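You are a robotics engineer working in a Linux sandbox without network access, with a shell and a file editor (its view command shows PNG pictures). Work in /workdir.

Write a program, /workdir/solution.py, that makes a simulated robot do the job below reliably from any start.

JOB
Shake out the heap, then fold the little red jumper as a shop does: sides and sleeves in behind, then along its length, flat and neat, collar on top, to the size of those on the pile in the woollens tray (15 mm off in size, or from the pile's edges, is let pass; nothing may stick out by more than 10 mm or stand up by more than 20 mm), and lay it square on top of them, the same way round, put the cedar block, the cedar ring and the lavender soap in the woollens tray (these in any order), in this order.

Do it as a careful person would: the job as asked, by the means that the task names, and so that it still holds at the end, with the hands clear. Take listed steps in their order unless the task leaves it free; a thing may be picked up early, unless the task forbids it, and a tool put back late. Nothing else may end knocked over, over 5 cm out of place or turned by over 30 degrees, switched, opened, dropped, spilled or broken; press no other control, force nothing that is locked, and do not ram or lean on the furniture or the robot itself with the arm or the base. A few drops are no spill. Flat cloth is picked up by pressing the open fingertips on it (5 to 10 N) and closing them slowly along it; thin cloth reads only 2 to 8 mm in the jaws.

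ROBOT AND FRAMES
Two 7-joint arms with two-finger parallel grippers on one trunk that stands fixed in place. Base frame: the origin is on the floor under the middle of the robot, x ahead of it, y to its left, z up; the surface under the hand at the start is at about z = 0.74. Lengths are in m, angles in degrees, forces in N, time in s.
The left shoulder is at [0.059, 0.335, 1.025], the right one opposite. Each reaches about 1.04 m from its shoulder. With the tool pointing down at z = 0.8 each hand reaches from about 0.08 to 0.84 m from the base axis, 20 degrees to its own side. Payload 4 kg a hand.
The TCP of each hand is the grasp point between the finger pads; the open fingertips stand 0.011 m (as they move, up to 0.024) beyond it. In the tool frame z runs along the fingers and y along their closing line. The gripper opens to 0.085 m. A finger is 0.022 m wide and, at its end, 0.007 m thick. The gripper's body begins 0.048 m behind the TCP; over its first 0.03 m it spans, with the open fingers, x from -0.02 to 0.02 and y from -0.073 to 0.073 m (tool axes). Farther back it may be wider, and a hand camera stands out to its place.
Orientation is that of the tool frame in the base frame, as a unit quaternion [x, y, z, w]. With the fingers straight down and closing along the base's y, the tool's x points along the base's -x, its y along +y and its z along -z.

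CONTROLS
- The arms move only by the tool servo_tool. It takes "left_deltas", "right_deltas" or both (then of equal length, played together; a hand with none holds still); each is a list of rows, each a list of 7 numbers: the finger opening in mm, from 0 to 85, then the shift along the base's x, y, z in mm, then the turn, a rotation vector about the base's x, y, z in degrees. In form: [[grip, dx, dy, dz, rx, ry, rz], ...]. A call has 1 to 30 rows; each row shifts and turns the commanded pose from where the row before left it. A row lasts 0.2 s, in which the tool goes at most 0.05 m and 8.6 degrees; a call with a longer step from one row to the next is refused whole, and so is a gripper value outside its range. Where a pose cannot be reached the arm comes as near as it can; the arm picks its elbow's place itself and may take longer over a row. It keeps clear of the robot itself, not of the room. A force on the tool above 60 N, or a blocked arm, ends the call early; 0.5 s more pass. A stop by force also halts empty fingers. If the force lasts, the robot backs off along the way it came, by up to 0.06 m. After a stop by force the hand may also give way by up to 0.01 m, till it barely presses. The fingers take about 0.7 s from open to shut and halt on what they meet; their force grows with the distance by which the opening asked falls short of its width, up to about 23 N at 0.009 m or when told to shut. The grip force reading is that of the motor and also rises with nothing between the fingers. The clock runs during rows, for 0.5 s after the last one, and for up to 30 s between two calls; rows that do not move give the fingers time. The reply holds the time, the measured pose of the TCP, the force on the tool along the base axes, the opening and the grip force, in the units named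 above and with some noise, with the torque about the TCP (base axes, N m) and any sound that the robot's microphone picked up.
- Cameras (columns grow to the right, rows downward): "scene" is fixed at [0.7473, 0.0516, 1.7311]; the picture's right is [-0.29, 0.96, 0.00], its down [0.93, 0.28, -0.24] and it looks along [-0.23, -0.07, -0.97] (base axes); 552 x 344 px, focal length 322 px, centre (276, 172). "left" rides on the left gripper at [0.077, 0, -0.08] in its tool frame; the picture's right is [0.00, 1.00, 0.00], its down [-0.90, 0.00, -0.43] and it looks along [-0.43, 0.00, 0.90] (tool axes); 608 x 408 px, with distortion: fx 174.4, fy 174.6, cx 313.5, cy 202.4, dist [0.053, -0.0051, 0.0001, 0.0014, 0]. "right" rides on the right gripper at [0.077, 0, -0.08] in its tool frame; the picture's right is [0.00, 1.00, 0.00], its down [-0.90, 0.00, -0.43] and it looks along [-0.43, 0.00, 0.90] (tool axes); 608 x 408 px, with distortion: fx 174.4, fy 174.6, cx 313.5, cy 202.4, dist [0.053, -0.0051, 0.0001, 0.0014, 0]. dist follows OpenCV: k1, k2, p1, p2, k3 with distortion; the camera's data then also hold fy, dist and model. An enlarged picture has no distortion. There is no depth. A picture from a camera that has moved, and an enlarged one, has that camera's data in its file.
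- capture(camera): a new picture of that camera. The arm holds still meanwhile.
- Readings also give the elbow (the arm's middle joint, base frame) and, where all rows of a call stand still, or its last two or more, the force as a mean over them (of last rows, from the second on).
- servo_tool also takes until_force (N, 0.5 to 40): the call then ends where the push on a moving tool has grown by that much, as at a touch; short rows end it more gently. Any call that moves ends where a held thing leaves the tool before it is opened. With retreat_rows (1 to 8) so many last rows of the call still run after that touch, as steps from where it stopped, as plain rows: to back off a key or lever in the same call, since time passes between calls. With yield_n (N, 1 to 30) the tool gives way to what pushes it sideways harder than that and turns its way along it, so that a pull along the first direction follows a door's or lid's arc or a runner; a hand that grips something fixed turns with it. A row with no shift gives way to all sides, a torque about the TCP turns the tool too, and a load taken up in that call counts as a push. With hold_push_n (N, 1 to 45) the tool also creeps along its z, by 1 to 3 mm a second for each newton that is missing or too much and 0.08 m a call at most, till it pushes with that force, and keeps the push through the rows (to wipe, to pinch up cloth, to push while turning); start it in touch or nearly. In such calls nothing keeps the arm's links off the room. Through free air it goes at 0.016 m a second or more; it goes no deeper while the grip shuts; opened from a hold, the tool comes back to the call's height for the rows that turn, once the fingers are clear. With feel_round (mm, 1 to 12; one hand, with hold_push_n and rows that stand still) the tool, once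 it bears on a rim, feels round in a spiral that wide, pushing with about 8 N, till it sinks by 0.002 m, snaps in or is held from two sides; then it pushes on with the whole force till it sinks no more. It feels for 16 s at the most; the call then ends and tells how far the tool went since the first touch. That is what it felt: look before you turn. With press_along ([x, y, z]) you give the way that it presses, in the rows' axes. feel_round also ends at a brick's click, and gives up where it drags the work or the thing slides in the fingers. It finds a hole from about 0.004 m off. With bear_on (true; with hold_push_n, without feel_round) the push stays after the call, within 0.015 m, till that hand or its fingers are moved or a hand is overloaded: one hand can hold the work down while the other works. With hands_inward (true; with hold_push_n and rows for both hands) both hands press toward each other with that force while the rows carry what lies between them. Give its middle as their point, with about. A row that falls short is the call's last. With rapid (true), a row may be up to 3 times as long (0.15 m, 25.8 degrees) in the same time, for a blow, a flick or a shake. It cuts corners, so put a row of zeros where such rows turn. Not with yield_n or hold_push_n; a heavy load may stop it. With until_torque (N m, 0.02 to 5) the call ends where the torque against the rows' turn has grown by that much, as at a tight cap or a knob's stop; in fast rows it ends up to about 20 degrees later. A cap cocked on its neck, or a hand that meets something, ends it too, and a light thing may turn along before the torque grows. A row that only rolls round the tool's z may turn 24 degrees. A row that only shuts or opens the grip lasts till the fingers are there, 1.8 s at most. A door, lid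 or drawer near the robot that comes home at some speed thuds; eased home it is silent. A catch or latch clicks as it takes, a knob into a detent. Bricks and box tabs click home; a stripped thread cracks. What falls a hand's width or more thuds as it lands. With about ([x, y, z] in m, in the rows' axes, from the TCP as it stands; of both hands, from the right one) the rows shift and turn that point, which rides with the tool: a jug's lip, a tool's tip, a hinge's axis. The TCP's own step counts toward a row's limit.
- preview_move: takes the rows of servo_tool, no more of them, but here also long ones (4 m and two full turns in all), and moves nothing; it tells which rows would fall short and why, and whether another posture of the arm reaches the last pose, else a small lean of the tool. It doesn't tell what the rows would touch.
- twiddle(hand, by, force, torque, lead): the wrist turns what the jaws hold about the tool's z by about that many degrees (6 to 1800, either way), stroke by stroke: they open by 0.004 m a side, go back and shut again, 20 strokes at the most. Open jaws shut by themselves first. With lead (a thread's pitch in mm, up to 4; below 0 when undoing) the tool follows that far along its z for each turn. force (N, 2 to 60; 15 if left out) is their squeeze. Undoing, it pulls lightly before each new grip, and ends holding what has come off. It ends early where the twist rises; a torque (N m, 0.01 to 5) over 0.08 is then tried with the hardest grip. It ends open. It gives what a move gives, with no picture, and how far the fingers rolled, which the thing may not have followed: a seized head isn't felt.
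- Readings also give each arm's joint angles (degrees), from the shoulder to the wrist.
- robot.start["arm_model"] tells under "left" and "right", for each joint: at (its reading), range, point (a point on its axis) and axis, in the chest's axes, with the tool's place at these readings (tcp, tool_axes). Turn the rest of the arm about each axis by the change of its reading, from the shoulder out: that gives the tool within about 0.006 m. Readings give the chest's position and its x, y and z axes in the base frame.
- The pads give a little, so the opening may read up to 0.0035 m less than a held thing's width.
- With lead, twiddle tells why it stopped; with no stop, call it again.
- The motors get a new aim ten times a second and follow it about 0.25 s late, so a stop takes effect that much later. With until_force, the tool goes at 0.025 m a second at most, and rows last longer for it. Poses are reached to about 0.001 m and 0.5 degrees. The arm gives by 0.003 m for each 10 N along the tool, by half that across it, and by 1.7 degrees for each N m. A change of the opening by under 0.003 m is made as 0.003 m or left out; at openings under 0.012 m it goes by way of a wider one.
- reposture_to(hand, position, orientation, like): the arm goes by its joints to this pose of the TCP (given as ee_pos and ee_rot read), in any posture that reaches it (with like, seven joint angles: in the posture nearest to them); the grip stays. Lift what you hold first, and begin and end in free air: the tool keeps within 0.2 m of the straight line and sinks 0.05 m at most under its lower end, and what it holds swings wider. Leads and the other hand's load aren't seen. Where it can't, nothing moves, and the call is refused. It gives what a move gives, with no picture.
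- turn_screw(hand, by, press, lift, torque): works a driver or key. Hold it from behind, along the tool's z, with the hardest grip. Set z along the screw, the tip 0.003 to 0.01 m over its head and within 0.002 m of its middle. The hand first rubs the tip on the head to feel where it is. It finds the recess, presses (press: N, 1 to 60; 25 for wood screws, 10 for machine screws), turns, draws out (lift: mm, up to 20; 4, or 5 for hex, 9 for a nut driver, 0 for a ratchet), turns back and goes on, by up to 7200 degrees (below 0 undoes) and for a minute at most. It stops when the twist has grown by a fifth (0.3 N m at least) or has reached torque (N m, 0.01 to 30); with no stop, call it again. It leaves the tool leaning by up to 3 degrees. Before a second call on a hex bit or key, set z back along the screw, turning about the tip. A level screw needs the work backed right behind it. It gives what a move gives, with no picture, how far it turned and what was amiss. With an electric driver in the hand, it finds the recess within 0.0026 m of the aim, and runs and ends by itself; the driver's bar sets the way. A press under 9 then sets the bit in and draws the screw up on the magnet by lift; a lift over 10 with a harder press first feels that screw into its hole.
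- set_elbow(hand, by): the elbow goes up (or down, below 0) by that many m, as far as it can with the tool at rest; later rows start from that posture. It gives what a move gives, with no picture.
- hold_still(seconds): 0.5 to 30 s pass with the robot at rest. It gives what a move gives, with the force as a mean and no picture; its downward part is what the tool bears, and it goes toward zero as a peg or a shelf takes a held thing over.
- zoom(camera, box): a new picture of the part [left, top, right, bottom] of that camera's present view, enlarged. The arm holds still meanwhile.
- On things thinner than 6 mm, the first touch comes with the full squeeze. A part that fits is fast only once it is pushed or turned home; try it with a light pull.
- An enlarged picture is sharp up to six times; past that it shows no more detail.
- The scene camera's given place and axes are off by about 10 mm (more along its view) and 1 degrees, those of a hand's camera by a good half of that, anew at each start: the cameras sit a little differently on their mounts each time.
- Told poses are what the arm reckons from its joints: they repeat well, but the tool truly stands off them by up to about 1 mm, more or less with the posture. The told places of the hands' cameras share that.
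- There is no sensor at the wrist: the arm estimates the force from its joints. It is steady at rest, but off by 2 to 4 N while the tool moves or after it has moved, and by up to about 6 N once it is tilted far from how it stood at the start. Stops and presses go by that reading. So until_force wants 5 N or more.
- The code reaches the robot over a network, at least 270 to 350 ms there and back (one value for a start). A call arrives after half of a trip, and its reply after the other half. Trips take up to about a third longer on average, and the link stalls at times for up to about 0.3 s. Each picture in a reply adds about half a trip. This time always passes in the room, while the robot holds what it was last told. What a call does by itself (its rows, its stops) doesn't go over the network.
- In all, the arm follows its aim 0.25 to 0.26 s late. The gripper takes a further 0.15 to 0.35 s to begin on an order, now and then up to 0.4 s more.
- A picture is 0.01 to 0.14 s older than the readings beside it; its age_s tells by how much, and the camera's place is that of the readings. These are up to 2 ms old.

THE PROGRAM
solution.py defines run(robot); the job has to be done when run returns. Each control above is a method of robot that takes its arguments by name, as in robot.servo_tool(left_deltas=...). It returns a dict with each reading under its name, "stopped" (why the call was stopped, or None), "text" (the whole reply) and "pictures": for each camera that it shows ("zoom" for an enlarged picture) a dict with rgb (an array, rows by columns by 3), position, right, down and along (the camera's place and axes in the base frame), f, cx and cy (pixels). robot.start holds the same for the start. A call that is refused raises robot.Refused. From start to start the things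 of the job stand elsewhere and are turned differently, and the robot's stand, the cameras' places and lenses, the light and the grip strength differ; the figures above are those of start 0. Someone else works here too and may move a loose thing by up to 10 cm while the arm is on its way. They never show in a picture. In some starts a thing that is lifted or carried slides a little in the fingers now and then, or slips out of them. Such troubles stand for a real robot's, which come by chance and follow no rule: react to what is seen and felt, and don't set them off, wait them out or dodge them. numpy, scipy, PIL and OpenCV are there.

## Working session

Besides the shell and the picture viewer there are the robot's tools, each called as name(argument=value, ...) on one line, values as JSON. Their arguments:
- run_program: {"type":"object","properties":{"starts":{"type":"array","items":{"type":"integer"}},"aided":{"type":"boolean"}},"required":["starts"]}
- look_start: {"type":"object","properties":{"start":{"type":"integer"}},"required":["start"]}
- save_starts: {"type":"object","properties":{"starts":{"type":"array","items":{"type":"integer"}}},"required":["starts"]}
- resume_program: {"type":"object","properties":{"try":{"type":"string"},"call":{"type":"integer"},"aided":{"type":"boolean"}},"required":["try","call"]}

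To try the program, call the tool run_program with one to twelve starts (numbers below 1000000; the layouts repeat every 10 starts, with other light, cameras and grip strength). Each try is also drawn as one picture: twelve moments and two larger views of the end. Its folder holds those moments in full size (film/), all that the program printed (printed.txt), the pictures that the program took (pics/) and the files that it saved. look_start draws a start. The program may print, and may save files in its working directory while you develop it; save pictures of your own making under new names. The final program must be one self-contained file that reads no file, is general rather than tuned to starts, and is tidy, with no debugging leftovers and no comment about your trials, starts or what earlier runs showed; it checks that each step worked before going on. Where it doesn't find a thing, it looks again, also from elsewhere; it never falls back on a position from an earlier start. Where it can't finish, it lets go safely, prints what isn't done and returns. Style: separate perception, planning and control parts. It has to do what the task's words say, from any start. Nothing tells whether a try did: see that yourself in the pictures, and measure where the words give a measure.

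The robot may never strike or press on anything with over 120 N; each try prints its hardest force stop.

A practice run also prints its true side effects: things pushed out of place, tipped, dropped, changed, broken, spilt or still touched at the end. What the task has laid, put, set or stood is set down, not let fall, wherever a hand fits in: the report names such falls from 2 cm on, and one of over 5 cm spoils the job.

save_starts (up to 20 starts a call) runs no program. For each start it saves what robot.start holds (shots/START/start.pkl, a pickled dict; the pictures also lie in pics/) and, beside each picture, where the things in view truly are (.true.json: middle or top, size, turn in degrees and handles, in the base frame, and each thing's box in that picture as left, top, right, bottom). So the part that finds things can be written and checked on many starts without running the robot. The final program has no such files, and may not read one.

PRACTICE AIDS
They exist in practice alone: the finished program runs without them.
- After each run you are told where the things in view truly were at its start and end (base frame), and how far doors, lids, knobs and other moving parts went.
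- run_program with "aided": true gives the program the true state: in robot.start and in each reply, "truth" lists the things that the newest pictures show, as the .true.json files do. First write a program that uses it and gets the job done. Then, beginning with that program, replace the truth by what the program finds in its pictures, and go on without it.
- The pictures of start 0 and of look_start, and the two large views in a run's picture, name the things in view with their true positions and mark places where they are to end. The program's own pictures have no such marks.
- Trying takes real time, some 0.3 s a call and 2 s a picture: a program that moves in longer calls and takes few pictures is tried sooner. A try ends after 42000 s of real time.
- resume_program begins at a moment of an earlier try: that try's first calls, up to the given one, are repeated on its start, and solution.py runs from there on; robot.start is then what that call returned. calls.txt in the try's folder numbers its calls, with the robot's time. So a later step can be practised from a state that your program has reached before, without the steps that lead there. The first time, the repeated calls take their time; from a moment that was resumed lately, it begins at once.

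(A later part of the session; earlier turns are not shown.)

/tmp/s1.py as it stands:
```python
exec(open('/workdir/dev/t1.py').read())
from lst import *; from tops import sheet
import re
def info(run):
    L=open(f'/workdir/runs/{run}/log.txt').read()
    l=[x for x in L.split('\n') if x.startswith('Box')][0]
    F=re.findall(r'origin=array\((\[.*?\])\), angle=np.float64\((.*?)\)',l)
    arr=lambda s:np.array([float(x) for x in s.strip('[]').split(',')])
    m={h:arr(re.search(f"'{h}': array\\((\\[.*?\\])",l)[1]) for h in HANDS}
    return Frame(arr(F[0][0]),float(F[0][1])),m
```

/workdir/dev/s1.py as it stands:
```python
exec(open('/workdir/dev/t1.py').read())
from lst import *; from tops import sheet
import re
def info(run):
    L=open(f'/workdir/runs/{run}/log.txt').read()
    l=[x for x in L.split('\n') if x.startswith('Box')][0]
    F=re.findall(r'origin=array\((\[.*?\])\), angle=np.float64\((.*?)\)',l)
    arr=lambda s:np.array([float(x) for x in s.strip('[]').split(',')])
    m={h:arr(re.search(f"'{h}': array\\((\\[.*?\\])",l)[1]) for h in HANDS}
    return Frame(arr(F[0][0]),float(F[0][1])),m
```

```bash
cd /workdir/runs; grep -E "servo|repos|STAGE|==|^[A-Z]" 016_start111/log.txt | cut -c1-130 | head -120; cat /workdir/dev/e9.py
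```

```text
[1] repos n0 24s t=9.2 R[0.44,-0.33,1.08] w85.1 F[-1.0,1.6,-2.4] q[-49,21,-69,88,20,84,-20]
[2] repos n0 23s t=18.1 L[0.44,0.33,1.08] w85.1 F[-0.1,-0.7,0.7] q[-25,12,-31,89,6,81,-6]
[3] servo n4r 7s t=20.5 L[0.58,0.082,1.121] w85.1 F[0.0,-0.8,0.6] q[14,34,-32,51,24,91,-38]
[5] servo n5r 9s t=24.4 L[0.62,0.1,1.0] w85.1 F[1.0,-1.7,1.6] q[-10,54,-68,58,38,83,48]
[7] servo n5r 7s t=27.6 L[0.62,0.05,0.93] w85.1 F[1.1,-0.8,-0.1] q[37,39,12,74,-1,54,-28]
[9] servo n5r 6s t=31.0 L[0.6,0.002,0.98] w85.1 F[0.5,-1.3,0.1] q[67,56,81,68,-55,80,-91]
[11] servo n6r 9s t=35.1 L[0.42,0.38,1.1] w85.1 F[0.2,0.2,-0.7] q[-5,7,4,89,0,84,8]
[12] servo n4r 6s t=37.7 R[0.58,-0.082,1.121] w85.1 F[-0.3,1.3,-1.3] q[7,39,-55,50,39,96,-46]
[14] servo n5r 8s t=41.6 R[0.619,-0.1,1.0] w85.1 F[1.0,1.6,-0.6] q[-11,62,-86,58,54,90,40]
[16] servo n5r 7s t=44.4 R[0.62,-0.051,0.93] w85.1 F[0.3,0.7,-1.5] q[26,40,-8,74,16,55,-39]
[18] servo n5r 8s t=47.9 R[0.6,-0.001,0.98] w85.1 F[0.5,1.1,-0.5] q[63,48,63,67,-39,72,-99]
[20] servo n6r 7s t=51.4 R[0.419,-0.381,1.1] w85.1 F[0.8,0.6,-0.2] q[-23,8,-18,89,2,84,5]
[21] repos n0 15s t=57.3 R[0.43,-0.4,1.12] w85.1 F[1.4,0.8,-1.2] q[-75,20,-87,88,22,84,-12]
[22] servo n5r 7s t=60.0 L[0.371,0.022,1.12] w85.1 F[-0.1,-1.3,0.3] q[33,18,-17,72,5,90,-50]
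Box(frame=Frame(origin=array([ 0.435, -0.003]), angle=np.float64(-3.7735560642344486)), size=array([0.179, 0.184])) Box(frame=Fram
[24] servo n3r 9s t=63.8 L[0.4,0.299,1.05] w85.1 F[0.4,-0.8,0.2] q[0,-1,0,108,-6,64,32]
[25] repos n0 8s t=66.8 L[0.4,0.3,1.05] w85.1 F[0.8,-0.9,0.4] q[0,-1,0,108,-6,65,32]
[26] servo n5r 8s t=69.6 R[0.621,-0.098,1.093] w85.1 F[-0.4,1.4,-2.1] q[-4,43,-65,57,44,86,-24]
ROUND 0
[28] repos n0 14s t=75.3 R[0.43,-0.4,1.12] w85.1 F[1.8,1.8,-2.5] q[-75,21,-87,88,22,84,-11]
[30] servo n5r 8s t=78.4 R[0.462,-0.305,0.848] w85.1 F[-0.1,0.9,-0.9] q[-8,30,-16,111,12,42,-75]
[31] servo n3 38s t=80.0 R[0.462,-0.304,0.786] w85.1 F[0.2,1.0,-0.8] q[-5,37,-12,114,14,31,-77]
[32] servo n1 471s t=83.7 R[0.462,-0.305,0.787] w12.9 F[1.6,1.2,0.9] q[-5,36,-12,114,14,31,-77]
[33] servo n9r 319s t=86.5 R[0.458,-0.723,1.315] w11.6 F[-0.1,0.9,-1.6] q[-22,20,3,49,39,90,-58]
[34] servo n9r 358s t=90.1 R[0.459,-0.723,1.314] w11.6 F[0.3,0.1,-2.3] q[-22,20,3,49,39,89,-58]
[35] servo n9r 319s t=93.6 R[0.458,-0.248,0.844] w11.6 F[0.7,0.7,-2.4] q[15,32,-14,110,35,48,-126]
[36] servo n9r 215s t=97.6 R[0.457,-0.194,0.92] w85.1 F[0.4,0.8,-2.0] q[14,27,-22,102,28,61,-120]
[37] repos n0 18s t=104.4 R[0.42,-0.5,1.12] w85.1 F[-0.6,1.3,-2.6] q[-83,30,-92,84,32,89,-6]
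[42] servo n4r 7s t=109.3 R[0.489,-0.395,0.851] w70.0 F[0.1,1.1,-1.0] q[-18,32,-13,105,9,44,-72]
[44] servo n12 106s t=113.9 R[0.489,-0.396,0.764] w5.9 F[-2.7,1.4,8.8] q[-15,41,-9,109,11,31,-74]
[45] servo n8r 138s t=116.4 R[0.466,-0.751,1.296] w5.9 F[1.3,0.2,-1.8] q[-24,8,6,74,37,58,-56]
[46] servo n8r 143s t=119.8 R[0.455,-0.928,1.514] w5.9 F[1.0,0.4,-0.4] q[-41,22,9,40,32,46,-40]
[47] servo n8r 144s t=123.2 R[0.456,-0.562,1.153] w5.9 F[1.1,1.2,-2.6] q[-8,2,-6,104,50,63,-91]
[48] servo n8r 152s t=126.6 R[0.458,-0.194,0.791] w70.9 F[1.6,-0.1,-3.4] q[16,40,-20,110,42,44,-136]
[49] servo n7 6s t=128.9 R[0.458,-0.195,0.921] w85.1 F[0.4,0.5,-2.7] q[11,27,-27,102,31,62,-122]
[50] repos n0 18s t=136.6 R[0.42,-0.5,1.12] w85.1 F[-0.1,0.2,-1.0] q[-83,31,-92,84,31,89,-6]
[55] servo n6r 10s t=142.8 L[0.473,-0.184,0.855] w70.3 F[1.2,-1.1,-0.3] q[35,58,-25,53,8,68,76] R[0.498,-0.816,0.853] w70.3 F[0.9,
[58] servo n12 380s t=153.2 L[0.473,-0.184,0.766] w5.6 F[-0.5,0.4,5.7] q[35,65,-24,57,10,59,77] R[0.498,-0.814,0.764] w8.3 F[-0.7,
[59] servo n10r 353s t=157.9 L[0.392,-0.158,1.174] w5.0 F[1.3,-0.9,1.7] q[62,32,-7,43,22,94,27] R[0.392,-0.805,1.175] w7.9 F[0.0,1
[60] servo n10r 286s t=161.5 L[0.282,-0.158,1.125] w5.0 F[1.1,0.1,0.6] q[71,25,-9,64,23,85,11] R[0.282,-0.806,1.125] w7.9 F[1.3,1.
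[61] servo n10 410s t=165.1 L[0.619,-0.156,0.829] w5.0 F[0.7,-0.5,2.3] q[39,56,-10,62,21,42,36] R[0.618,-0.809,0.828] w7.9 F[-0.1,
[62] servo n9 199s t=169.2 L[0.647,-0.155,0.926] w85.1 F[0.1,-0.8,2.4] q[37,54,-13,48,18,57,43] R[0.647,-0.809,0.925] w85.1 F[0.3,
[63] servo n5r 9s t=172.2 L[0.401,0.3,1.049] w85.1 F[0.6,-0.9,2.2] q[1,-1,0,108,-5,64,32]
[64] repos n0 10s t=175.4 L[0.4,0.3,1.051] w85.1 F[0.9,-1.4,2.0] q[1,-1,0,108,-5,65,31]
[65] repos n0 20s t=182.8 R[0.421,-0.5,1.119] w85.1 F[0.7,0.7,-0.8] q[-83,30,-92,84,31,89,-6]
[68] repos n0 6s t=186.3 R[0.526,-0.498,1.12] w85.1 F[0.0,1.5,-2.9] q[-57,35,-72,67,34,92,-6]
[71] servo n8r 12s t=191.5 L[0.416,-0.393,0.863] w32.3 F[-0.5,-1.6,1.7] q[54,66,-21,36,11,57,21] R[0.436,-0.624,0.862] w32.3 F[-1.
[74] servo n11 224s t=197.3 L[0.418,-0.394,0.769] w3.3 F[1.7,0.3,8.2] q[54,72,-21,40,12,47,22] R[0.437,-0.623,0.767] w2.6 F[0.6,0.
[75] servo n11r 255s t=200.4 L[0.46,-0.264,1.196] w2.3 F[1.0,-1.0,-0.4] q[51,37,-20,36,18,75,38] R[0.428,-0.508,1.197] w2.3 F[0.3,
[76] servo n11r 263s t=204.2 L[0.757,-0.258,1.162] w2.3 F[1.3,-0.5,3.1] q[29,51,-24,43,16,23,49] R[0.729,-0.505,1.167] w2.3 F[0.2,
[77] servo n11r 232s t=208.2 L[0.336,-0.207,0.778] w2.0 F[0.2,-1.2,2.6] q[48,52,-20,82,12,38,30] R[0.303,-0.448,0.778] w2.3 F[0.5,
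[78] servo n11 103s t=212.8 L[0.283,-0.202,0.892] w84.8 F[0.5,-2.3,0.4] q[51,40,-22,84,10,49,26] R[0.251,-0.437,0.893] w84.8 F[0.3
[79] servo n5r 8s t=215.5 L[0.401,0.299,1.05] w84.8 F[0.3,-1.2,0.4] q[2,-1,2,108,-6,65,32]
[80] repos n0 10s t=218.9 L[0.4,0.3,1.05] w84.8 F[-0.3,-1.2,0.1] q[2,-1,2,108,-6,65,32]
[81] repos n0 15s t=224.2 R[0.42,-0.35,1.12] w84.8 F[1.7,0.7,-0.6] q[-73,16,-88,90,18,82,-16]
[86] servo n6r 8s t=229.7 L[0.331,-0.207,0.862] w31.7 F[0.9,-1.3,3.3] q[48,46,-23,77,14,51,27] R[0.296,-0.439,0.861] w31.7 F[0.8,1
[89] servo n11 120s t=235.1 L[0.333,-0.21,0.768] w2.0 F[1.4,-0.4,10.2] q[49,54,-20,81,16,39,26] R[0.3,-0.439,0.768] w4.3 F[3.4,-0.
[90] servo n11r 139s t=238.4 L[0.441,-0.265,1.194] w2.0 F[0.5,-1.5,0.3] q[54,37,-19,38,22,76,26] R[0.444,-0.512,1.196] w2.3 F[-0.4
[91] servo n11r 140s t=241.6 L[0.303,-0.266,1.096] w2.0 F[0.9,-2.8,0.7] q[56,36,-23,51,13,77,15] R[0.303,-0.509,1.094] w2.3 F[-1.0
[92] servo n10r 131s t=244.9 L[0.66,-0.262,0.779] w20.1 F[1.5,0.2,2.0] q[35,73,-22,40,17,40,41] R[0.666,-0.512,0.776] w19.5 F[1.0,
[93] servo n10 55s t=247.8 L[0.715,-0.267,0.911] w85.1 F[-0.1,0.7,2.9] q[34,66,-23,36,16,39,42] R[0.719,-0.509,0.894] w85.1 F[0.6,
[94] servo n6r 7s t=250.6 L[0.399,0.301,1.049] w85.1 F[0.0,-0.4,0.5] q[-7,-1,-7,108,-6,64,32]
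[95] repos n0 5s t=252.6 L[0.401,0.3,1.05] w85.1 F[0.4,0.8,-0.1] q[-6,-1,-7,108,-6,64,32]
[96] repos n0 16s t=259.1 R[0.424,-0.39,1.12] w85.1 F[2.4,0.7,-1.0] q[-77,19,-89,89,21,83,-12]
[103] servo n6r 9s t=267.3 L[0.305,-0.254,0.852] w69.6 F[0.0,-1.1,-0.2] q[64,54,-6,56,6,70,-68]
[105] servo n12 89s t=272.2 L[0.307,-0.254,0.765] w6.9 F[-1.0,2.2,7.9] q[64,60,-6,61,6,59,-68]
[106] servo n13 110s t=276.3 L[0.358,-0.149,0.925] w85.1 F[-1.1,-0.2,0.6] q[54,40,-7,71,5,68,-60]
[107] servo n4r 9s t=279.8 L[0.4,0.3,1.051] w85.1 F[-0.5,0.4,1.1] q[6,-1,5,108,-6,65,32]
[108] repos n0 8s t=282.9 L[0.4,0.3,1.05] w85.1 F[-0.3,0.7,0.8] q[6,-1,5,108,-6,65,32]
J {'sleeve_shift': 0.02}
[113] servo n7r 11s t=289.1 L[0.378,-0.29,0.858] w43.9 F[2.2,-0.6,-0.5] q[62,64,-5,35,7,80,-61] R[0.669,-0.313,0.857] w44.6 F[0.4,
[116] servo n11 193s t=295.0 L[0.38,-0.292,0.767] w4.0 F[-0.7,-2.2,4.9] q[62,70,-5,38,7,71,-61] R[0.673,-0.313,0.766] w4.0 F[-0.5,
[117] servo n13r 233s t=298.7 L[0.381,-0.281,1.296] w3.6 F[2.5,-1.5,2.8] q[47,31,-42,38,31,74,-27] R[0.591,-0.509,1.298] w3.6 F[-0
[118] servo n13r 269s t=303.4 L[0.566,-0.298,1.176] w3.6 F[-0.5,-1.3,3.2] q[35,46,-50,43,48,56,50] R[0.423,-0.575,1.154] w3.6 F[1.
[119] servo n13 220s t=307.7 L[0.558,-0.275,0.837] w3.6 F[0.0,-0.2,1.7] q[39,69,-44,42,48,61,52] R[0.404,-0.541,0.824] w3.6 F[0.9,
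[120] servo n12 118s t=312.6 L[0.602,-0.298,0.916] w85.1 F[1.4,1.2,3.1] q[38,67,-45,35,48,60,59] R[0.442,-0.564,0.914] w85.1 F[-0.
[121] servo n6r 8s t=315.6 L[0.4,0.3,1.05] w85.1 F[1.4,-0.5,1.9] q[-37,0,-37,107,-6,64,33]
[122] repos n0 4s t=317.2 L[0.401,0.3,1.05] w85.1 F[1.2,0.1,1.7] q[-37,0,-37,107,-5,65,32]
[123] repos n0 15s t=323.2 R[0.42,-0.38,1.12] w85.1 F[1.6,-0.6,-2.3] q[-76,19,-90,90,21,84,-14]
[126] repos n0 5s t=325.9 R[0.43,-0.4,1.12] w85.1 F[0.4,1.4,-1.5] q[-74,21,-86,88,22,84,-12]
[127] servo n5r 7s t=328.5 L[0.358,0.009,1.12] w85.1 F[1.2,-0.6,0.3] q[30,19,-26,72,8,91,-55]
Box(frame=Frame(origin=array([ 0.435, -0.003]), angle=np.float64(-3.667703333174331)), size=array([0.179, 0.183])) Box(frame=Frame
[129] servo n3r 6s t=331.8 L[0.4,0.301,1.05] w85.1 F[0.1,-1.2,1.1] q[-8,-1,-8,108,-6,64,32]
[130] repos n0 4s t=333.6 L[0.4,0.3,1.051] w85.1 F[0.0,-1.5,1.1] q[-8,-1,-8,108,-6,64,32]
[131] repos n0 3s t=334.9 R[0.42,-0.38,1.12] w85.1 F[0.9,0.6,-1.9] q[-76,19,-90,90,21,84,-14]
[134] servo n7r 10s t=340.2 L[0.426,-0.348,0.852] w79.2 F[-0.3,0.4,1.3] q[61,66,-13,35,23,66,-40] R[0.537,-0.417,0.85] w79.2 F[-0.
[137] servo n12 207s t=346.6 L[0.427,-0.348,0.772] w18.2 F[2.0,2.2,13.0] q[62,71,-12,37,23,60,-42] R[0.543,-0.416,0.771] w18.5 F[1
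[138] servo n10 235s t=350.2 L[0.499,-0.199,1.016] w9.6 F[0.1,-1.0,1.5] q[36,42,-28,58,18,62,-4] R[0.57,-0.298,1.016] w13.5 F[-0.4
[139] servo n10 346s t=353.9 L[0.633,0.053,1.052] w9.6 F[0.1,-3.0,1.1] q[6,49,-40,40,16,90,62] R[0.623,-0.084,1.052] w13.2 F[-0.5,
[140] servo n10 110s t=356.7 L[0.394,0.068,0.847] w9.6 F[0.6,-2.1,2.1] q[-2,35,-41,115,17,30,47] R[0.384,-0.069,0.847] w13.2 F[0.0
[141] servo n10 114s t=360.4 L[0.394,0.068,0.977] w85.1 F[0.3,-2.0,0.8] q[-11,23,-52,103,6,53,53] R[0.384,-0.068,0.977] w85.1 F[0.
[142] repos n0 16s t=367.5 R[0.43,-0.4,1.12] w85.1 F[1.1,1.2,-1.5] q[-75,21,-87,88,22,84,-12]
[143] servo n5r 7s t=371.0 L[0.361,0.009,1.119] w85.1 F[1.0,-1.7,0.7] q[58,18,16,73,-5,91,-42]
[145] servo n1 3s t=372.7 L[0.367,0.001,1.079] w85.1 F[0.8,-2.4,0.3] q[57,19,15,77,-5,84,-38]
[148] servo n2 5s t=375.9 L[0.373,0.09,1.08] w85.1 F[0.3,-1.6,-0.2] q[50,11,17,88,-3,82,-30]
[151] servo n11r 64s t=381.6 L[0.393,0.065,0.883] w32.3 F[0.8,-1.5,0.3] q[11,33,-40,103,26,54,31]
[152] servo n7 41s t=383.9 L[0.39,0.024,0.883] w32.3 F[1.0,-0.7,-0.4] q[18,36,-39,99,26,56,27]
[153] servo n7 56s t=386.7 L[0.387,-0.024,0.883] w29.7 F[0.7,-0.3,-0.1] q[24,39,-39,92,27,59,24]
[154] servo n7 48s t=389.5 L[0.385,-0.066,0.884] w31.7 F[1.4,-0.7,-1.9] q[29,42,-37,85,27,62,22]
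[155] servo n2r 3s t=390.8 L[0.385,-0.066,0.984] w85.1 F[0.3,-0.7,0.5] q[28,36,-41,76,23,77,25]
[156] servo n5r 7s t=393.7 L[0.362,0.008,1.12] w85.1 F[0.9,-1.0,0.9] q[68,18,33,73,-10,91,-37]
[158] servo n1 3s t=395.5 L[0.367,0.001,1.08] w85.1 F[0.3,-1.2,1.3] q[68,20,31,78,-11,85,-33]
[161] servo n2 5s t=398.7 L[0.373,0.09,1.079] w85.1 F[0.1,-0.5,-0.1] q[63,12,32,88,-7,82,-26]
RESULT []
def variant(robot):
    return int(robot.start['pictures']['scene']['rgb'].sum())%12
mm=lambda x:np.round(1000*np.array(x)).astype(int).tolist()
def strip_info(b): return dict(sides=mm(b.sides([.02,.06,.12,.18,.24,.3])),chest=mm(b.chest),neck=mm(b.neck),ext=mm(b.cloth.extent(b.hem).T.ravel()),ang=round(b.collar.angle-b.hem.angle,1))
def packet_info(p):
    h=p.heights-PILE_TOP if len(p.heights) else np.zeros(1); b=p.bulge()
    return dict(edges=mm(p.edges.T.ravel()),ext=mm(p.extent.T.ravel()),size=mm(np.ptp(p.edges,axis=0)),skew=round(p.skew,1),n=len(h),h=mm(np.percentile(h,[50,99.5])),bulge=mm(p.pile.frame.local(b[1])),faults=p.faults())
_diff=Cloth.differs
def _diff2(s,o,xy):
    r=_diff(s,o,xy)
    if r: print('DIFFERS',xy)
    return r
Cloth.differs=_diff2
class Log(Job):
    def see_body(s,laid):
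        b=Job.see_body(s,laid); print('body',b.hem,b.neck,round(b.collar.angle,1),b.front_up,b.lies_flat(),b.shoulder_bare()); return b
    def see_strip(s,laid):
        b=Job.see_strip(s,laid); print('strip',b.hem,strip_info(b),b.faults(s.pile.size[0])); return b
    def see_strand(s):
        b=Job.see_strand(s); print('strand',b.left,b.right,b.cuff_to_cuff); return b
    def see_packet(s):
        p=Job.see_packet(s); print('packet',s.pile.frame,packet_info(p),s.robot.truth.get('little red jumper')); return p
    def see_pile(s): Job.see_pile(s); print(s.pile,s.tray,s.arms.mount)
    def see_stowed(s):
        t=Job.see_stowed(s); print('stowed',[(x.name,x.xy) for x in t]); return t
    def flatten(s): s.see_packet(); return Job.flatten(s)
class Exp(Log):
    LAST_START=0
    def fold_sides(s,laid):
        far=abs(wrap(laid.angle))>90; J=dict(sleeve_shift=([.01,.02] if far else [.022,.03])[s.k%2]); print('J',J); s.side_fold=SideFold(**J)
        return Job.fold_sides(s,laid)
    def fold_jumper(s):
        for n in range(2):
            print('ROUND',n)
            try: print('RESULT',s.fold_once()); break
            except Setback: print('SETBACK',_tb.format_exc()); s.release()
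            if s.arms.time()>300: break
def run(robot):
    job=Exp(robot); job.robot=robot; job.k=variant(robot); print('variant',job.k)
    job.calibrate_cameras(); job.see_pile(); job.make_room(); job.fold_jumper()
```

```bash
cd /workdir/runs; for k in 101 104 108 109; do echo == $k; tail -4 016_start$k/log.txt | cut -c1-260; ls -la 016_start$k | head -12; done; cat 01[3-6]_*/log.txt | grep -E "servo|repos" | awk '{t=$4; sub("s","",t); print t, $3}' | sort -n | tail -40 | tr '\n' ';'
```

```text
== 101
[120] servo n7r 9s t=299.0 L[0.509,-0.256,0.852] w80.8 F[0.0,-1.8,-0.4] q[40,66,-24,35,7,71,60] R[0.461,-0.381,0.851] w79.2 F[2.4,-0.9,-1.7] q[-31,29,-18,113,-8,37,-90]
[121] capture left T [[0.474,-0.245,0.749],[0.438,-0.343,0.745],[0.583,-0.394,0.741],[0.61,-0.334,0.741]] [0.637, -0.373, 0.742] 0.44 0.771
[122] capture right T [[0.474,-0.245,0.749],[0.438,-0.343,0.745],[0.583,-0.394,0.741],[0.61,-0.334,0.741]] [0.637, -0.373, 0.742] 0.44 0.771
[123] servo n12 398s t=305.8 L[0.512,-0.256,0.77] w14.8 F[1.2,-1.8,8.6] q[40,73,-23,37,8,65,62] R[0.461,-0.385,0.769] w10.0 F[-2.5,1.3,14.8] q[-32,40,-19,117,-5,23,-88]
total 120
drwxr-xr-x   4 agent agent  4096 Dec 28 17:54 .
drwxr-xr-x 133 agent agent  4096 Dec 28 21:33 ..
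drwxr-xr-x   2 agent agent 12288 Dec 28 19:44 .link
-rw-r--r--   1 agent agent 16042 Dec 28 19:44 log.txt
drwxr-xr-x   2 agent agent  4096 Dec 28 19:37 pics
-rw-r--r--   1 agent agent     0 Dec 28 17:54 printed.txt
-rw-r--r--   1 agent agent 80024 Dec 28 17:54 solution.py
== 104
[131] servo n7r 10s t=312.2 L[0.512,-0.258,0.852] w79.2 F[-0.3,-1.0,-0.4] q[37,68,-34,35,16,71,59] R[0.461,-0.383,0.851] w79.2 F[-3.7,0.9,-0.9] q[-44,33,-37,113,9,37,-106]
[132] capture left T [[0.51,-0.272,0.76],[0.483,-0.321,0.741],[0.59,-0.397,0.741],[0.619,-0.331,0.741]] [0.641, -0.369, 0.742] 0.44 0.772
[133] capture right T [[0.51,-0.272,0.76],[0.483,-0.321,0.741],[0.59,-0.397,0.741],[0.619,-0.331,0.741]] [0.641, -0.369, 0.742] 0.44 0.772
[134] servo n12 402s t=318.7 L[0.514,-0.258,0.77] w14.9 F[-1.5,-2.0,7.0] q[37,74,-32,37,16,64,61] R[0.461,-0.387,0.769] w8.3 F[-2.3,0.9,13.7] q[-40,43,-30,116,14,24,-107]
total 128
drwxr-xr-x   4 agent agent  4096 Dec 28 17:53 .
drwxr-xr-x 133 agent agent  4096 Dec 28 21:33 ..
drwxr-xr-x   2 agent agent 12288 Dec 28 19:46 .link
-rw-r--r--   1 agent agent 17298 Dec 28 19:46 log.txt
drwxr-xr-x   2 agent agent  4096 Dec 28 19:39 pics
-rw-r--r--   1 agent agent     0 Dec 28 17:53 printed.txt
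-rw-r--r--   1 agent agent 80024 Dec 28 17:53 solution.py
== 108
[132] servo n7r 9s t=301.2 L[0.514,-0.258,0.852] w79.0 F[-1.6,-1.1,1.0] q[40,67,-24,34,6,71,62] R[0.466,-0.382,0.852] w79.0 F[-3.4,-2.0,0.7] q[-44,34,-37,112,9,38,-106]
[133] capture left T [[0.494,-0.262,0.76],[0.451,-0.323,0.749],[0.584,-0.387,0.741],[0.621,-0.327,0.741]] [0.641, -0.377, 0.742] 0.43 0.775
[134] capture right T [[0.494,-0.262,0.76],[0.451,-0.323,0.749],[0.584,-0.387,0.741],[0.621,-0.327,0.741]] [0.641, -0.377, 0.742] 0.43 0.775
[135] servo n12 374s t=307.1 L[0.517,-0.258,0.77] w14.1 F[-2.3,-2.6,9.1] q[39,73,-24,36,7,64,64] R[0.467,-0.387,0.77] w8.7 F[0.2,-2.4,13.9] q[-40,43,-30,116,15,24,-108]
total 128
drwxr-xr-x   4 agent agent  4096 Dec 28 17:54 .
drwxr-xr-x 133 agent agent  4096 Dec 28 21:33 ..
drwxr-xr-x   2 agent agent 12288 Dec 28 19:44 .link
-rw-r--r--   1 agent agent 17742 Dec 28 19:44 log.txt
drwxr-xr-x   2 agent agent  4096 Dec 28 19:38 pics
-rw-r--r--   1 agent agent     0 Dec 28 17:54 printed.txt
-rw-r--r--   1 agent agent 80024 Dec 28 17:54 solution.py
== 109
[70] zoom right
[71] servo n8r 9s t=178.8 L[0.427,-0.376,0.862] w32.4 F[-0.3,-1.6,1.1] q[52,66,-25,36,14,59,26] R[0.429,-0.606,0.862] w32.4 F[1.5,-1.2,0.1] q[-80,72,-90,90,62,88,80]
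[72] capture left T [[0.655,-0.875,0.748],[0.681,-0.117,0.756],[0.521,-0.333,0.741],[0.521,-0.653,0.741]] [0.479, -0.495, 0.746] 0.65 0.765
[73] capture right T [[0.655,-0.875,0.748],[0.681,-0.117,0.756],[0.521,-0.333,0.741],[0.521,-0.653,0.741]] [0.479, -0.495, 0.746] 0.65 0.765
total 108
drwxr-xr-x   4 agent agent  4096 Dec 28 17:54 .
drwxr-xr-x 133 agent agent  4096 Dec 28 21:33 ..
drwxr-xr-x   2 agent agent  4096 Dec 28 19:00 .link
-rw-r--r--   1 agent agent  8885 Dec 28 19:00 log.txt
drwxr-xr-x   2 agent agent  4096 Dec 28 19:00 pics
-rw-r--r--   1 agent agent     0 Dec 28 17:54 printed.txt
-rw-r--r--   1 agent agent 80024 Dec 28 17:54 solution.py
372 n13;374 n12;374 n13;374 n9r;375 n10r;380 n12;380 n12;380 n9r;381 n1;381 n10r;386 n9r;392 n12;398 n12;400 n1;402 n12;405 n12;407 n1;408 n2;410 n1;410 n10;411 n1;411 n13;411 n2;412 n1;418 n13;428 n1;430 n1;431 n13;433 n1;434 n1;444 n1;445 n13;451 n1;464 n1;467 n1;471 n1;477 n1;481 n2;483 n10;489 n1;
```

```bash
cd /workdir/runs; for d in 016_*; do echo -n "$d: "; grep -E "servo" $d/log.txt | awk '{t=$4; sub("s","",t); if (t+0>50) {printf "%s=%s ", $3, t; p=1} else if (p) {printf "| "; p=0}}'; echo; done
```

```text
016_start100: n3=63 n1=444 n9r=312 n9r=330 n9r=290 n9r=239 | n12=99 n8r=136 n8r=139 n8r=149 n8r=143 | n12=78 n2=150 n10r=277 n10r=296 n10=345 n10=263 | n11=214 n11r=250 n11r=246 n11r=288 n11=141 | n11=124 n11r=156 n11r=132 n10r=164 n10=51 | n11=182 n11r=134 n11r=116 n11r=211 n11=129 | n11=301 n11r=97 n11r=98 n10r=127 | n12=59 n7=81 | n11=86 n13r=100 n13r=96 n13=99 n12=53 | n12=185 n11=187 n10=161 n10=126 n10=79 | 
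016_start101: n3=59 n1=464 n8r=246 n8r=330 n7r=261 n7r=261 n7=77 | n12=126 n8r=124 n8r=111 n8r=125 n7r=135 | n12=260 n10r=233 n10r=226 n10=227 n10=188 | n11=251 n11r=202 n11r=172 n11r=276 n11=148 | n12=201 n7=192 | n11=138 n12r=190 n11=167 n11=150 n11=105 | n12=398 
016_start102: n1=428 n9r=294 n9r=317 n9r=278 n9r=252 | n12=151 n8r=125 n8r=119 n8r=120 n7r=136 | n12=83 n2=408 n10r=292 n10r=358 n10=309 n9=240 | n11=232 n11r=279 n11r=246 n11r=206 n11=95 | n12=89 n13=133 | n11=153 n12r=135 n11=104 n11=175 n11=127 | n12=340 n13=431 n13=227 n12=189 | n11r=61 n7=72 n7=90 | 
016_start103: n1=365 n9r=260 n9r=316 n9r=272 n9r=245 | n12=118 n8r=128 n8r=114 n8r=132 n7r=130 | n12=98 n10r=215 n10r=245 n10=230 n10=137 | n11=196 n11r=208 n11r=177 n11r=241 n11=150 | n12=173 n7=277 | n11=202 n12r=158 n11=135 n11=189 n11=120 | n12=273 n13=374 n13=445 n12=226 | n11r=77 n7=61 n7=85 n7=83 | 
016_start104: n1=434 n9r=278 n9r=347 n9r=284 n9r=237 | n12=101 n8r=133 n8r=118 n8r=166 n7r=156 | n12=121 n10r=264 n10r=313 n10=302 n9=203 | n11=262 n11r=219 n11r=191 n11r=302 n11=197 | n12=136 n7=134 | n11=139 n11r=169 n11=197 n11=137 n11=104 | n12=402 
016_start105: n3=65 n1=489 n9r=352 n9r=357 n9r=291 n9r=184 | n12=83 n8r=147 n8r=120 n8r=158 n7r=137 | n12=144 n10r=330 n10r=298 n10=356 n9=204 | n11=212 n11r=228 n11r=243 n11r=312 n11=257 n5r=64 | n11=116 n11r=156 n11r=150 n11r=135 n11=91 | n11=175 n11r=215 n11r=141 n11r=241 n11=142 | n11=154 n11r=151 n11r=85 n11r=135 n11=74 | 
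016_start106: n3=65 n1=467 n9r=386 n9r=361 n9r=310 n9r=203 | n12=104 n8r=118 n8r=105 n8r=106 n7r=122 | n12=90 n2=411 n10r=252 n10r=302 n10=349 n10=207 | n12=113 n9r=350 n8r=266 n8r=199 n8r=180 n8=86 | n12=179 n10r=230 n10r=169 n10=226 n10=112 | n12=70 n9r=232 n8r=148 n8r=152 n8r=183 n8=101 | n12=63 n2=102 n10r=133 n10r=136 n10=134 n10=60 | n12=90 n11=110 n8=71 
016_start107: n1=410 n9r=291 n9r=374 n9r=286 n9r=235 | n12=120 n8r=160 n8r=144 n8r=125 n7r=134 | n2=152 n10r=246 n10r=236 n10=242 n10=212 | n11=246 n11r=227 n11r=186 n11r=305 n11=354 n5r=120 | n11=116 n11r=166 n11r=150 n11r=133 n11=105 | n11=233 n11r=210 n11r=196 n10r=174 n10=71 | n11=113 n11=208 n11=112 n11r=92 n11r=87 n11r=112 n11=73 | 
016_start108: n3=65 n1=353 n9r=305 n9r=355 n9r=298 n9r=223 | n12=98 n8r=116 n8r=106 n8r=151 n7r=149 n7=62 | n2=187 n10r=255 n10r=219 n10=235 n10=219 | n11=222 n11r=216 n11r=224 n11r=274 n11=180 | n12=182 n7=150 | n11=157 n12r=205 n11=162 n11=157 n11=112 | n12=374 
016_start109: n3=60 n1=477 n9r=306 n9r=348 n9r=249 n9r=222 | n12=121 n8r=134 n8r=139 n8r=152 n8r=153 | n12=151 n10r=333 n10r=239 n10=301 n10=197 | 
016_start110: n3=66 n1=411 n9r=342 n9r=368 n9r=307 n9r=204 | n12=125 n8r=158 n8r=143 n8r=138 n8r=143 | n12=151 n10r=319 n10r=229 n10=310 n9=166 | n11=222 n11r=218 n11r=213 n11r=352 n11=227 | n11=167 n11r=166 n11r=132 n10r=200 n10=103 | n12=100 n13=119 | n11=174 n13r=205 n13r=254 n13=236 n12=126 | n12=256 n11=243 n10=190 n10=130 n10=94 | n7=53 | 
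016_start111: n1=471 n9r=319 n9r=358 n9r=319 n9r=215 | n12=106 n8r=138 n8r=143 n8r=144 n8r=152 | n12=380 n10r=353 n10r=286 n10=410 n9=199 | n11=224 n11r=255 n11r=263 n11r=232 n11=103 | n11=120 n11r=139 n11r=140 n10r=131 n10=55 | n12=89 n13=110 | n11=193 n13r=233 n13r=269 n13=220 n12=118 | n12=207 n10=235 n10=346 n10=110 n10=114 | n11r=64 | n7=56 | 
```

```bash
cd /tmp; cat w2.py; grep -nE "strand|zoom|SETBACK|ROUND|body|Setback" /workdir/runs/016_start106/log.txt | cut -c1-220
```

```text
from w0 import *
# usage: w2.py run a b [run a b ...]  -> top views of the zooms (all looks with ALL=1)
import os
ims=[]; A=sys.argv[1:]; step=float(os.environ.get('STEP',.0028))
for run,a,b in zip(A[::3],A[1::3],A[2::3]):
    run=run if '_' in run else '015_start'+run
    G,m=info(run); E=events(run)
    for i,f,l in E[int(a)-1:int(b)]:
        if f and ('zoom' in f or os.environ.get('ALL')):
            h=l.split()[2]; v=View(load(f),m[h]); im=show(Plan(v,BASE,(-1.0,-.02),(.15,.87),.004,step))
            ims.append(put(im,f'{run[9:]} L{i} {h[0]} {E[i][2][:6]}'))
sheet(ims,int(os.environ.get('COLS',4)),'/tmp/a.png')
42:ROUND 0
54:[51] zoom right
55:strand End(xy=array([ 0.43 , -0.138]), angle=109.47248145566131) End(xy=array([ 0.504, -0.503]), angle=-81.61620465612295) False
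57:[53] zoom right
58:strand End(xy=array([ 0.43 , -0.138]), angle=109.45167209112542) End(xy=array([ 0.504, -0.503]), angle=-81.62565154542729) False
69:[64] zoom right
70:strand End(xy=array([ 0.472, -0.175]), angle=65.30253318597515) End(xy=array([ 0.468, -0.877]), angle=-75.01038430693671) True
72:[66] zoom right
73:strand End(xy=array([ 0.472, -0.175]), angle=65.32948434322131) End(xy=array([ 0.468, -0.877]), angle=-74.9819106513068) True
88:[80] zoom right
89:strand End(xy=array([ 0.666, -0.153]), angle=67.79237905200559) End(xy=array([ 0.663, -0.874]), angle=-74.95886932977935) True
91:[82] zoom right
92:strand End(xy=array([ 0.666, -0.153]), angle=67.50569001186325) End(xy=array([ 0.663, -0.874]), angle=-74.90500010536613) True
103:[93] zoom right
104:strand End(xy=array([ 0.462, -0.18 ]), angle=49.544670412127815) End(xy=array([ 0.421, -0.892]), angle=-113.60977012786095) True
106:[95] zoom right
107:strand End(xy=array([ 0.462, -0.18 ]), angle=49.35199104019973) End(xy=array([ 0.421, -0.892]), angle=-113.81165031675032) True
120:[108] zoom right
121:strand End(xy=array([ 0.662, -0.157]), angle=76.10834694440211) End(xy=array([ 0.657, -0.894]), angle=-85.45749904318299) True
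123:[110] zoom right
124:strand End(xy=array([ 0.662, -0.156]), angle=76.27917974380428) End(xy=array([ 0.657, -0.894]), angle=-85.50658113683686) True
135:[121] zoom right
136:strand End(xy=array([ 0.449, -0.178]), angle=87.61183046373215) End(xy=array([ 0.483, -0.882]), angle=-78.04948538315138) True
138:[123] zoom right
139:strand End(xy=array([ 0.449, -0.178]), angle=87.61978437687975) End(xy=array([ 0.483, -0.883]), angle=-78.1344942590209) True
154:[137] zoom right
155:strand End(xy=array([ 0.662, -0.142]), angle=76.8257583200008) End(xy=array([ 0.67 , -0.867]), angle=-70.80635129412204) True
157:[139] zoom right
158:strand End(xy=array([ 0.662, -0.141]), angle=76.91856378488667) End(xy=array([ 0.67 , -0.867]), angle=-70.89673917604114) True
162:SETBACK Traceback (most recent call last):
170:    raise Setback("the hem doesn't show")
171:<run_path>.Setback: the hem doesn't show
```

```bash
cd /tmp; python3 w2.py 016_start106 51 51 016_start106 64 64 016_start106 80 80 016_start106 93 93 016_start106 108 108 016_start106 121 121 016_start106 137 137
```

```text
Traceback (most recent call last):
  File "/tmp/w2.py", line 12, in <module>
    sheet(ims,int(os.environ.get('COLS',4)),'/tmp/a.png')
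    ~~~~~^^^^^^^^^^^^^^^^^^^^^^^^^^^^^^^^^^^^^^^^^^^^^^^^
  File "/workdir/dev/tops.py", line 12, in sheet
    cv2.imwrite(out,np.vstack([np.hstack(ims[k:k+cols]) for k in range(0,len(ims),cols)]))
                    ~~~~~~~~~^^^^^^^^^^^^^^^^^^^^^^^^^^^^^^^^^^^^^^^^^^^^^^^^^^^^^^^^^^^^
ValueError: need at least one array to concatenate
```

View /tmp/a.png

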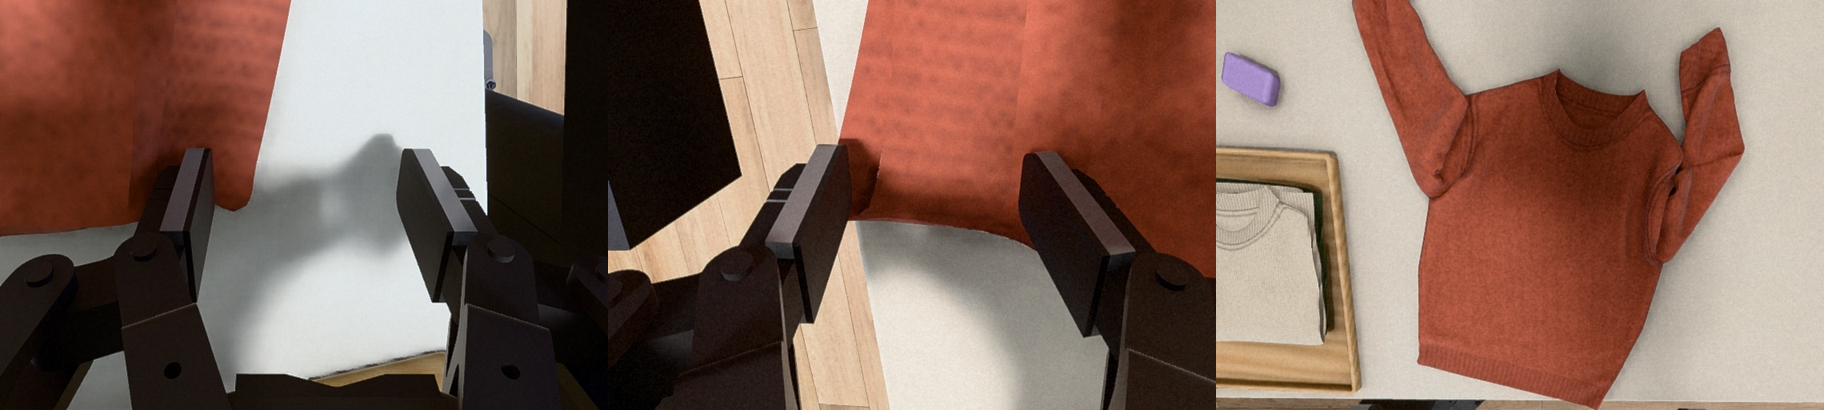

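```bash
cd /tmp; cat w0.py; R=016_start106; python3 w2.py $R 53 55 $R 68 70 $R 87 89 $R 102 104 $R 119 121 $R 134 136 $R 153 155
```

```text
import sys; sys.path.insert(0,'/workdir/dev'); sys.path.insert(0,'/tmp')
from s1 import *
arr=lambda s:np.array([float(x) for x in s.strip('[]').split(',')])
def events(run):
    """(line no, file or None, line) of the log"""
    fs=sorted((f for f in glob.glob(f'/workdir/runs/{run}/pics/*.png') if not f.split('/')[-1].startswith('000')),key=lambda f:int(f.split('/')[-1].split('_')[0]))
    L=open(f'/workdir/runs/{run}/log.txt').read().split('\n'); out=[]; it=iter(fs)
    for i,l in enumerate(L): out.append((i+1,next(it) if re.match(r'\[\d+\] (capture|zoom)',l) else None,l))
    return out
def frame_of(l):
    m=re.search(r'origin=array\((\[.*?\])\), angle=(?:np.float64\()?([-\d.e]+)',l); return Frame(arr(m[1]),float(m[2]))
def packets(run):
    """per round: list of (views, frame, line)"""
    G,m=info(run); R=[]; zs=[]
    for i,f,l in events(run):
        if l.startswith('ROUND'): R.append([])
        if f and 'zoom' in f: zs.append(f)
        if l.startswith('packet'): R[-1].append((zs[-2:],frame_of(l),l))
    return R,m
def show(p,g=1.3): return np.clip(p.rgb[::-1,::-1,::-1]*g,0,255).astype(np.uint8).copy()
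def put(im,t,y=14): cv2.putText(im,t,(3,y),0,.45,(255,255,0),1); return im
```

View /tmp/a.png

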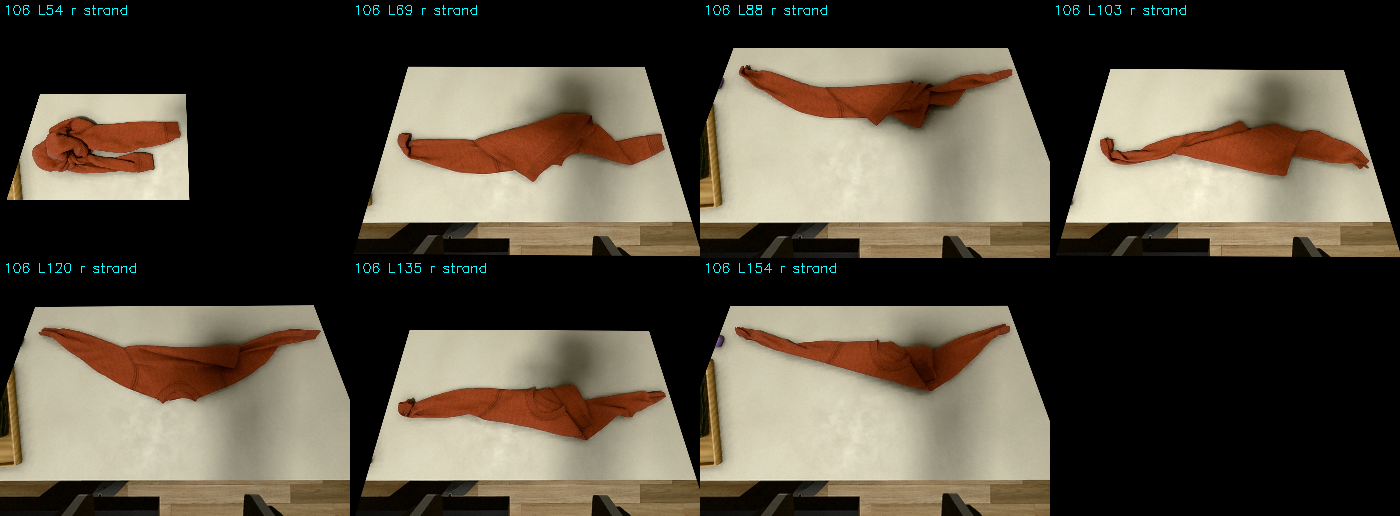

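```bash
cd /workdir/runs; for d in 013_* 014_* 015_* 016_*; do [ -f $d/log.txt ] || continue; echo -n "$d: "; grep -E "^strand|^body|^ROUND|^strip|Setback:" $d/log.txt | awk '/^strand/{x=$0; sub(/.*xy=array\(\[ */,"",x); split($0,a,"\\["); split(a[2],b,","); s=(b[1]+0>0.6)?"T":(($NF=="True")?"c":"h"); printf "%s",s; next} /^body/{printf " B%s%s",substr($(NF-2),1,1),substr($(NF-1),1,1); next} /^ROUND/{printf " ||"; next} /^strip/{printf " S"; next} {printf " X"}'; echo; done
```

```text
013_start0: hh B10 B10 S
013_start1: hh B10 B00 S
013_start10: hh B10 B10 S
013_start11: hh B00 B10 S
013_start2: hh B00 S
013_start3: hh B10 S
013_start4: hh B00 S X
013_start5: hh B00 S
013_start6: hhh B00 B10 S
013_start7: hh B00 S
013_start8: hh B00 S
013_start9: hh B00 B00 S
014_start0:  ||hhhhccT BTT BTT BTT BTT BTT BTT S S ||hhccc BFT BTT BTT BTT BTT BTT S S
014_start1:  ||hhccT BFT BTT BTT BTT BTT BTT S S ||hhccc BFT BTT BTT BTT BTT BTT S S
014_start10:  ||hhccc BTT BTT BTT BTT BTT S S ||hhccc BFT BTT BTT BTT BTT BTT S S
014_start11:  ||hhccc BFT BTT BTT BTT BTT BTT S ||hhccT BFT BTT BTT BTT BTT BTT BTT S S S
014_start2:  ||hhccc BTT BTT BTT BTT BTT S S ||hhccc BFT BTT BTT BTT BTT BTT S S S
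014_start3:  ||hhccT BFT BTT BTT BTT BTT BTT BTT S ||hhccc BFT BTT BTT BTT BTT BTT S S
014_start4:  ||hhccc BTT BTT BTT BTT BTT S S ||hhccc BFT BTT BTT BTT BTT BTT S S
014_start5:  ||hhccc BFT BTT BTT BTT BTT BTT S S ||hhccc BFT BTT BTT BTT BTT BTT BTT S S
014_start6:  ||hhccT BTT BTT BTT BTT BTT S S ||hhccc BFT BTT BTT BTT BTT BTT BTT S S
014_start7:  ||hhcccT BFT BTT BTT BTT BTT BTT BTT BTT S ||hhhcccc BFT BTT BTT BTT BTT BTT S S
014_start8:  ||hhccc BTT BTT BTT BTT BTT S S ||hhccT BFT BTT BTT BTT BTT BTT S S
014_start9:  ||hhccT BFT BTT BTT BTT BTT BTT S S ||hhccc BFT BTT BTT BTT BTT BTT S S
015_start0:  ||hhccT BFT BTT BTT BTT BTT BTT S S ||hhhhhhccccT BTT BTT BTT S S
015_start1:  ||hhccT BFT BTT BTT BTT BTT BTT S S ||hhhhhhccT BFF BTT BTT BTT BTT BTT S S
015_start10:  ||hhccT BFT BTF BTT BTT BTT BTT BTT S S ||hhhhccT BFT BTT BTT BTT BTT BTT S S
015_start11:  ||hhccT BFF BTT BTT BTT BTT BTT S ||hhhhhhhhhh X
015_start2:  ||hhccccT BTT BTT BTT S S ||hhhhccT BTT BTT BTT S S
015_start3:  ||hhccT X ||hhhhhhccT BFT BTT BTT BTT S S
015_start4:  ||hhccTTccTTTccT X ||hhhhhhccT BFT BTT BTT BTT BTT BTT S S
015_start5:  ||hhccT BTT BTT BTT BTT BTT S S ||hhccT BFT BTT BTT BTT BTT BTT S S
015_start6:  ||hhccT X ||hhhhhhccT BFT BTT BTT BTT BTT BTT S S
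015_start7:  ||hhccTTccTTccT BTT BTT BTT S ||hhccT BFF BTF BTF BTF X
015_start8:  ||hhccccT BTT BTT BTT S S ||hhhhhhccccT BFT BTT BTT BTT BTT BTT S S
015_start9:  ||hhccT BFF BTT BTT BTT BTT BTT S S ||hhhhhhccT BFT BTT BTT BTT X
016_start100:  ||hhccT BFT BFF BFT BTT BTT BTT BTT BTT S S
016_start101:  ||hhccT BTT BTT BTT BTT BTT S S
016_start102:  ||hhccT BTT BTT BTT BTT BTT S S
016_start103:  ||hhccT BTT BTT BTT BTT BTT S S
016_start104:  ||hhccT BTT BTT BTT BTT BTT S S
016_start105:  ||hhccT BTF BTF BTF BTF X
016_start106:  ||hhccTTccTTccTT X
016_start107:  ||hhccT BTF BFF BFF X
016_start108:  ||hhccT BTT BTT BTT BTT BTT S S
016_start109:  ||hhccT
016_start110:  ||hhccT BFT BTT BTT BTT BTT BTT S S
016_start111:  ||hhccT BFT BTT BTT BTT BTT BTT S S
```

```bash
cd /tmp; for R in 015_start4 015_start7; do grep -nE "^strand" /workdir/runs/$R/log.txt | head -14 | cut -c1-60; done
```

```text
55:strand End(xy=array([ 0.453, -0.155]), angle=102.14409323
58:strand End(xy=array([ 0.453, -0.155]), angle=102.05637460
70:strand End(xy=array([ 0.471, -0.163]), angle=63.900316363
73:strand End(xy=array([ 0.471, -0.163]), angle=63.839839509
87:strand End(xy=array([ 0.677, -0.162]), angle=63.466580211
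90:strand End(xy=array([ 0.677, -0.162]), angle=63.487920041
102:strand End(xy=array([ 0.469, -0.168]), angle=62.05971781
105:strand End(xy=array([ 0.469, -0.168]), angle=62.23395846
121:strand End(xy=array([ 0.664, -0.157]), angle=67.75038824
124:strand End(xy=array([ 0.664, -0.157]), angle=67.79779178
131:strand End(xy=array([ 0.664, -0.157]), angle=67.68694083
143:strand End(xy=array([ 0.458, -0.159]), angle=75.74174161
146:strand End(xy=array([ 0.458, -0.159]), angle=75.92064205
162:strand End(xy=array([ 0.662, -0.166]), angle=63.69343283
55:strand End(xy=array([ 0.455, -0.161]), angle=98.598314556
58:strand End(xy=array([ 0.456, -0.161]), angle=98.328041563
70:strand End(xy=array([ 0.453, -0.194]), angle=74.826140637
73:strand End(xy=array([ 0.453, -0.194]), angle=74.822682824
89:strand End(xy=array([ 0.663, -0.162]), angle=69.978562340
92:strand End(xy=array([ 0.663, -0.161]), angle=70.063409135
104:strand End(xy=array([ 0.431, -0.157]), angle=102.9200300
107:strand End(xy=array([ 0.431, -0.157]), angle=102.9302881
123:strand End(xy=array([ 0.654, -0.16 ]), angle=72.61350260
126:strand End(xy=array([ 0.654, -0.16 ]), angle=72.50932250
138:strand End(xy=array([ 0.462, -0.159]), angle=63.91092336
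141:strand End(xy=array([ 0.462, -0.159]), angle=64.06354884
157:strand End(xy=array([ 0.663, -0.162]), angle=64.12393822
208:strand End(xy=array([ 0.442, -0.204]), angle=99.68385967
```

```bash
cd /tmp; A=015_start4; B=015_start7; COLS=4 python3 w2.py $A 69 70 $A 86 87 $A 101 102 $A 120 121 $A 142 143 $A 161 162 $B 69 70 $B 88 89 $B 103 104 $B 122 123 $B 137 138 $B 156 157
```

```text
(no output)
```

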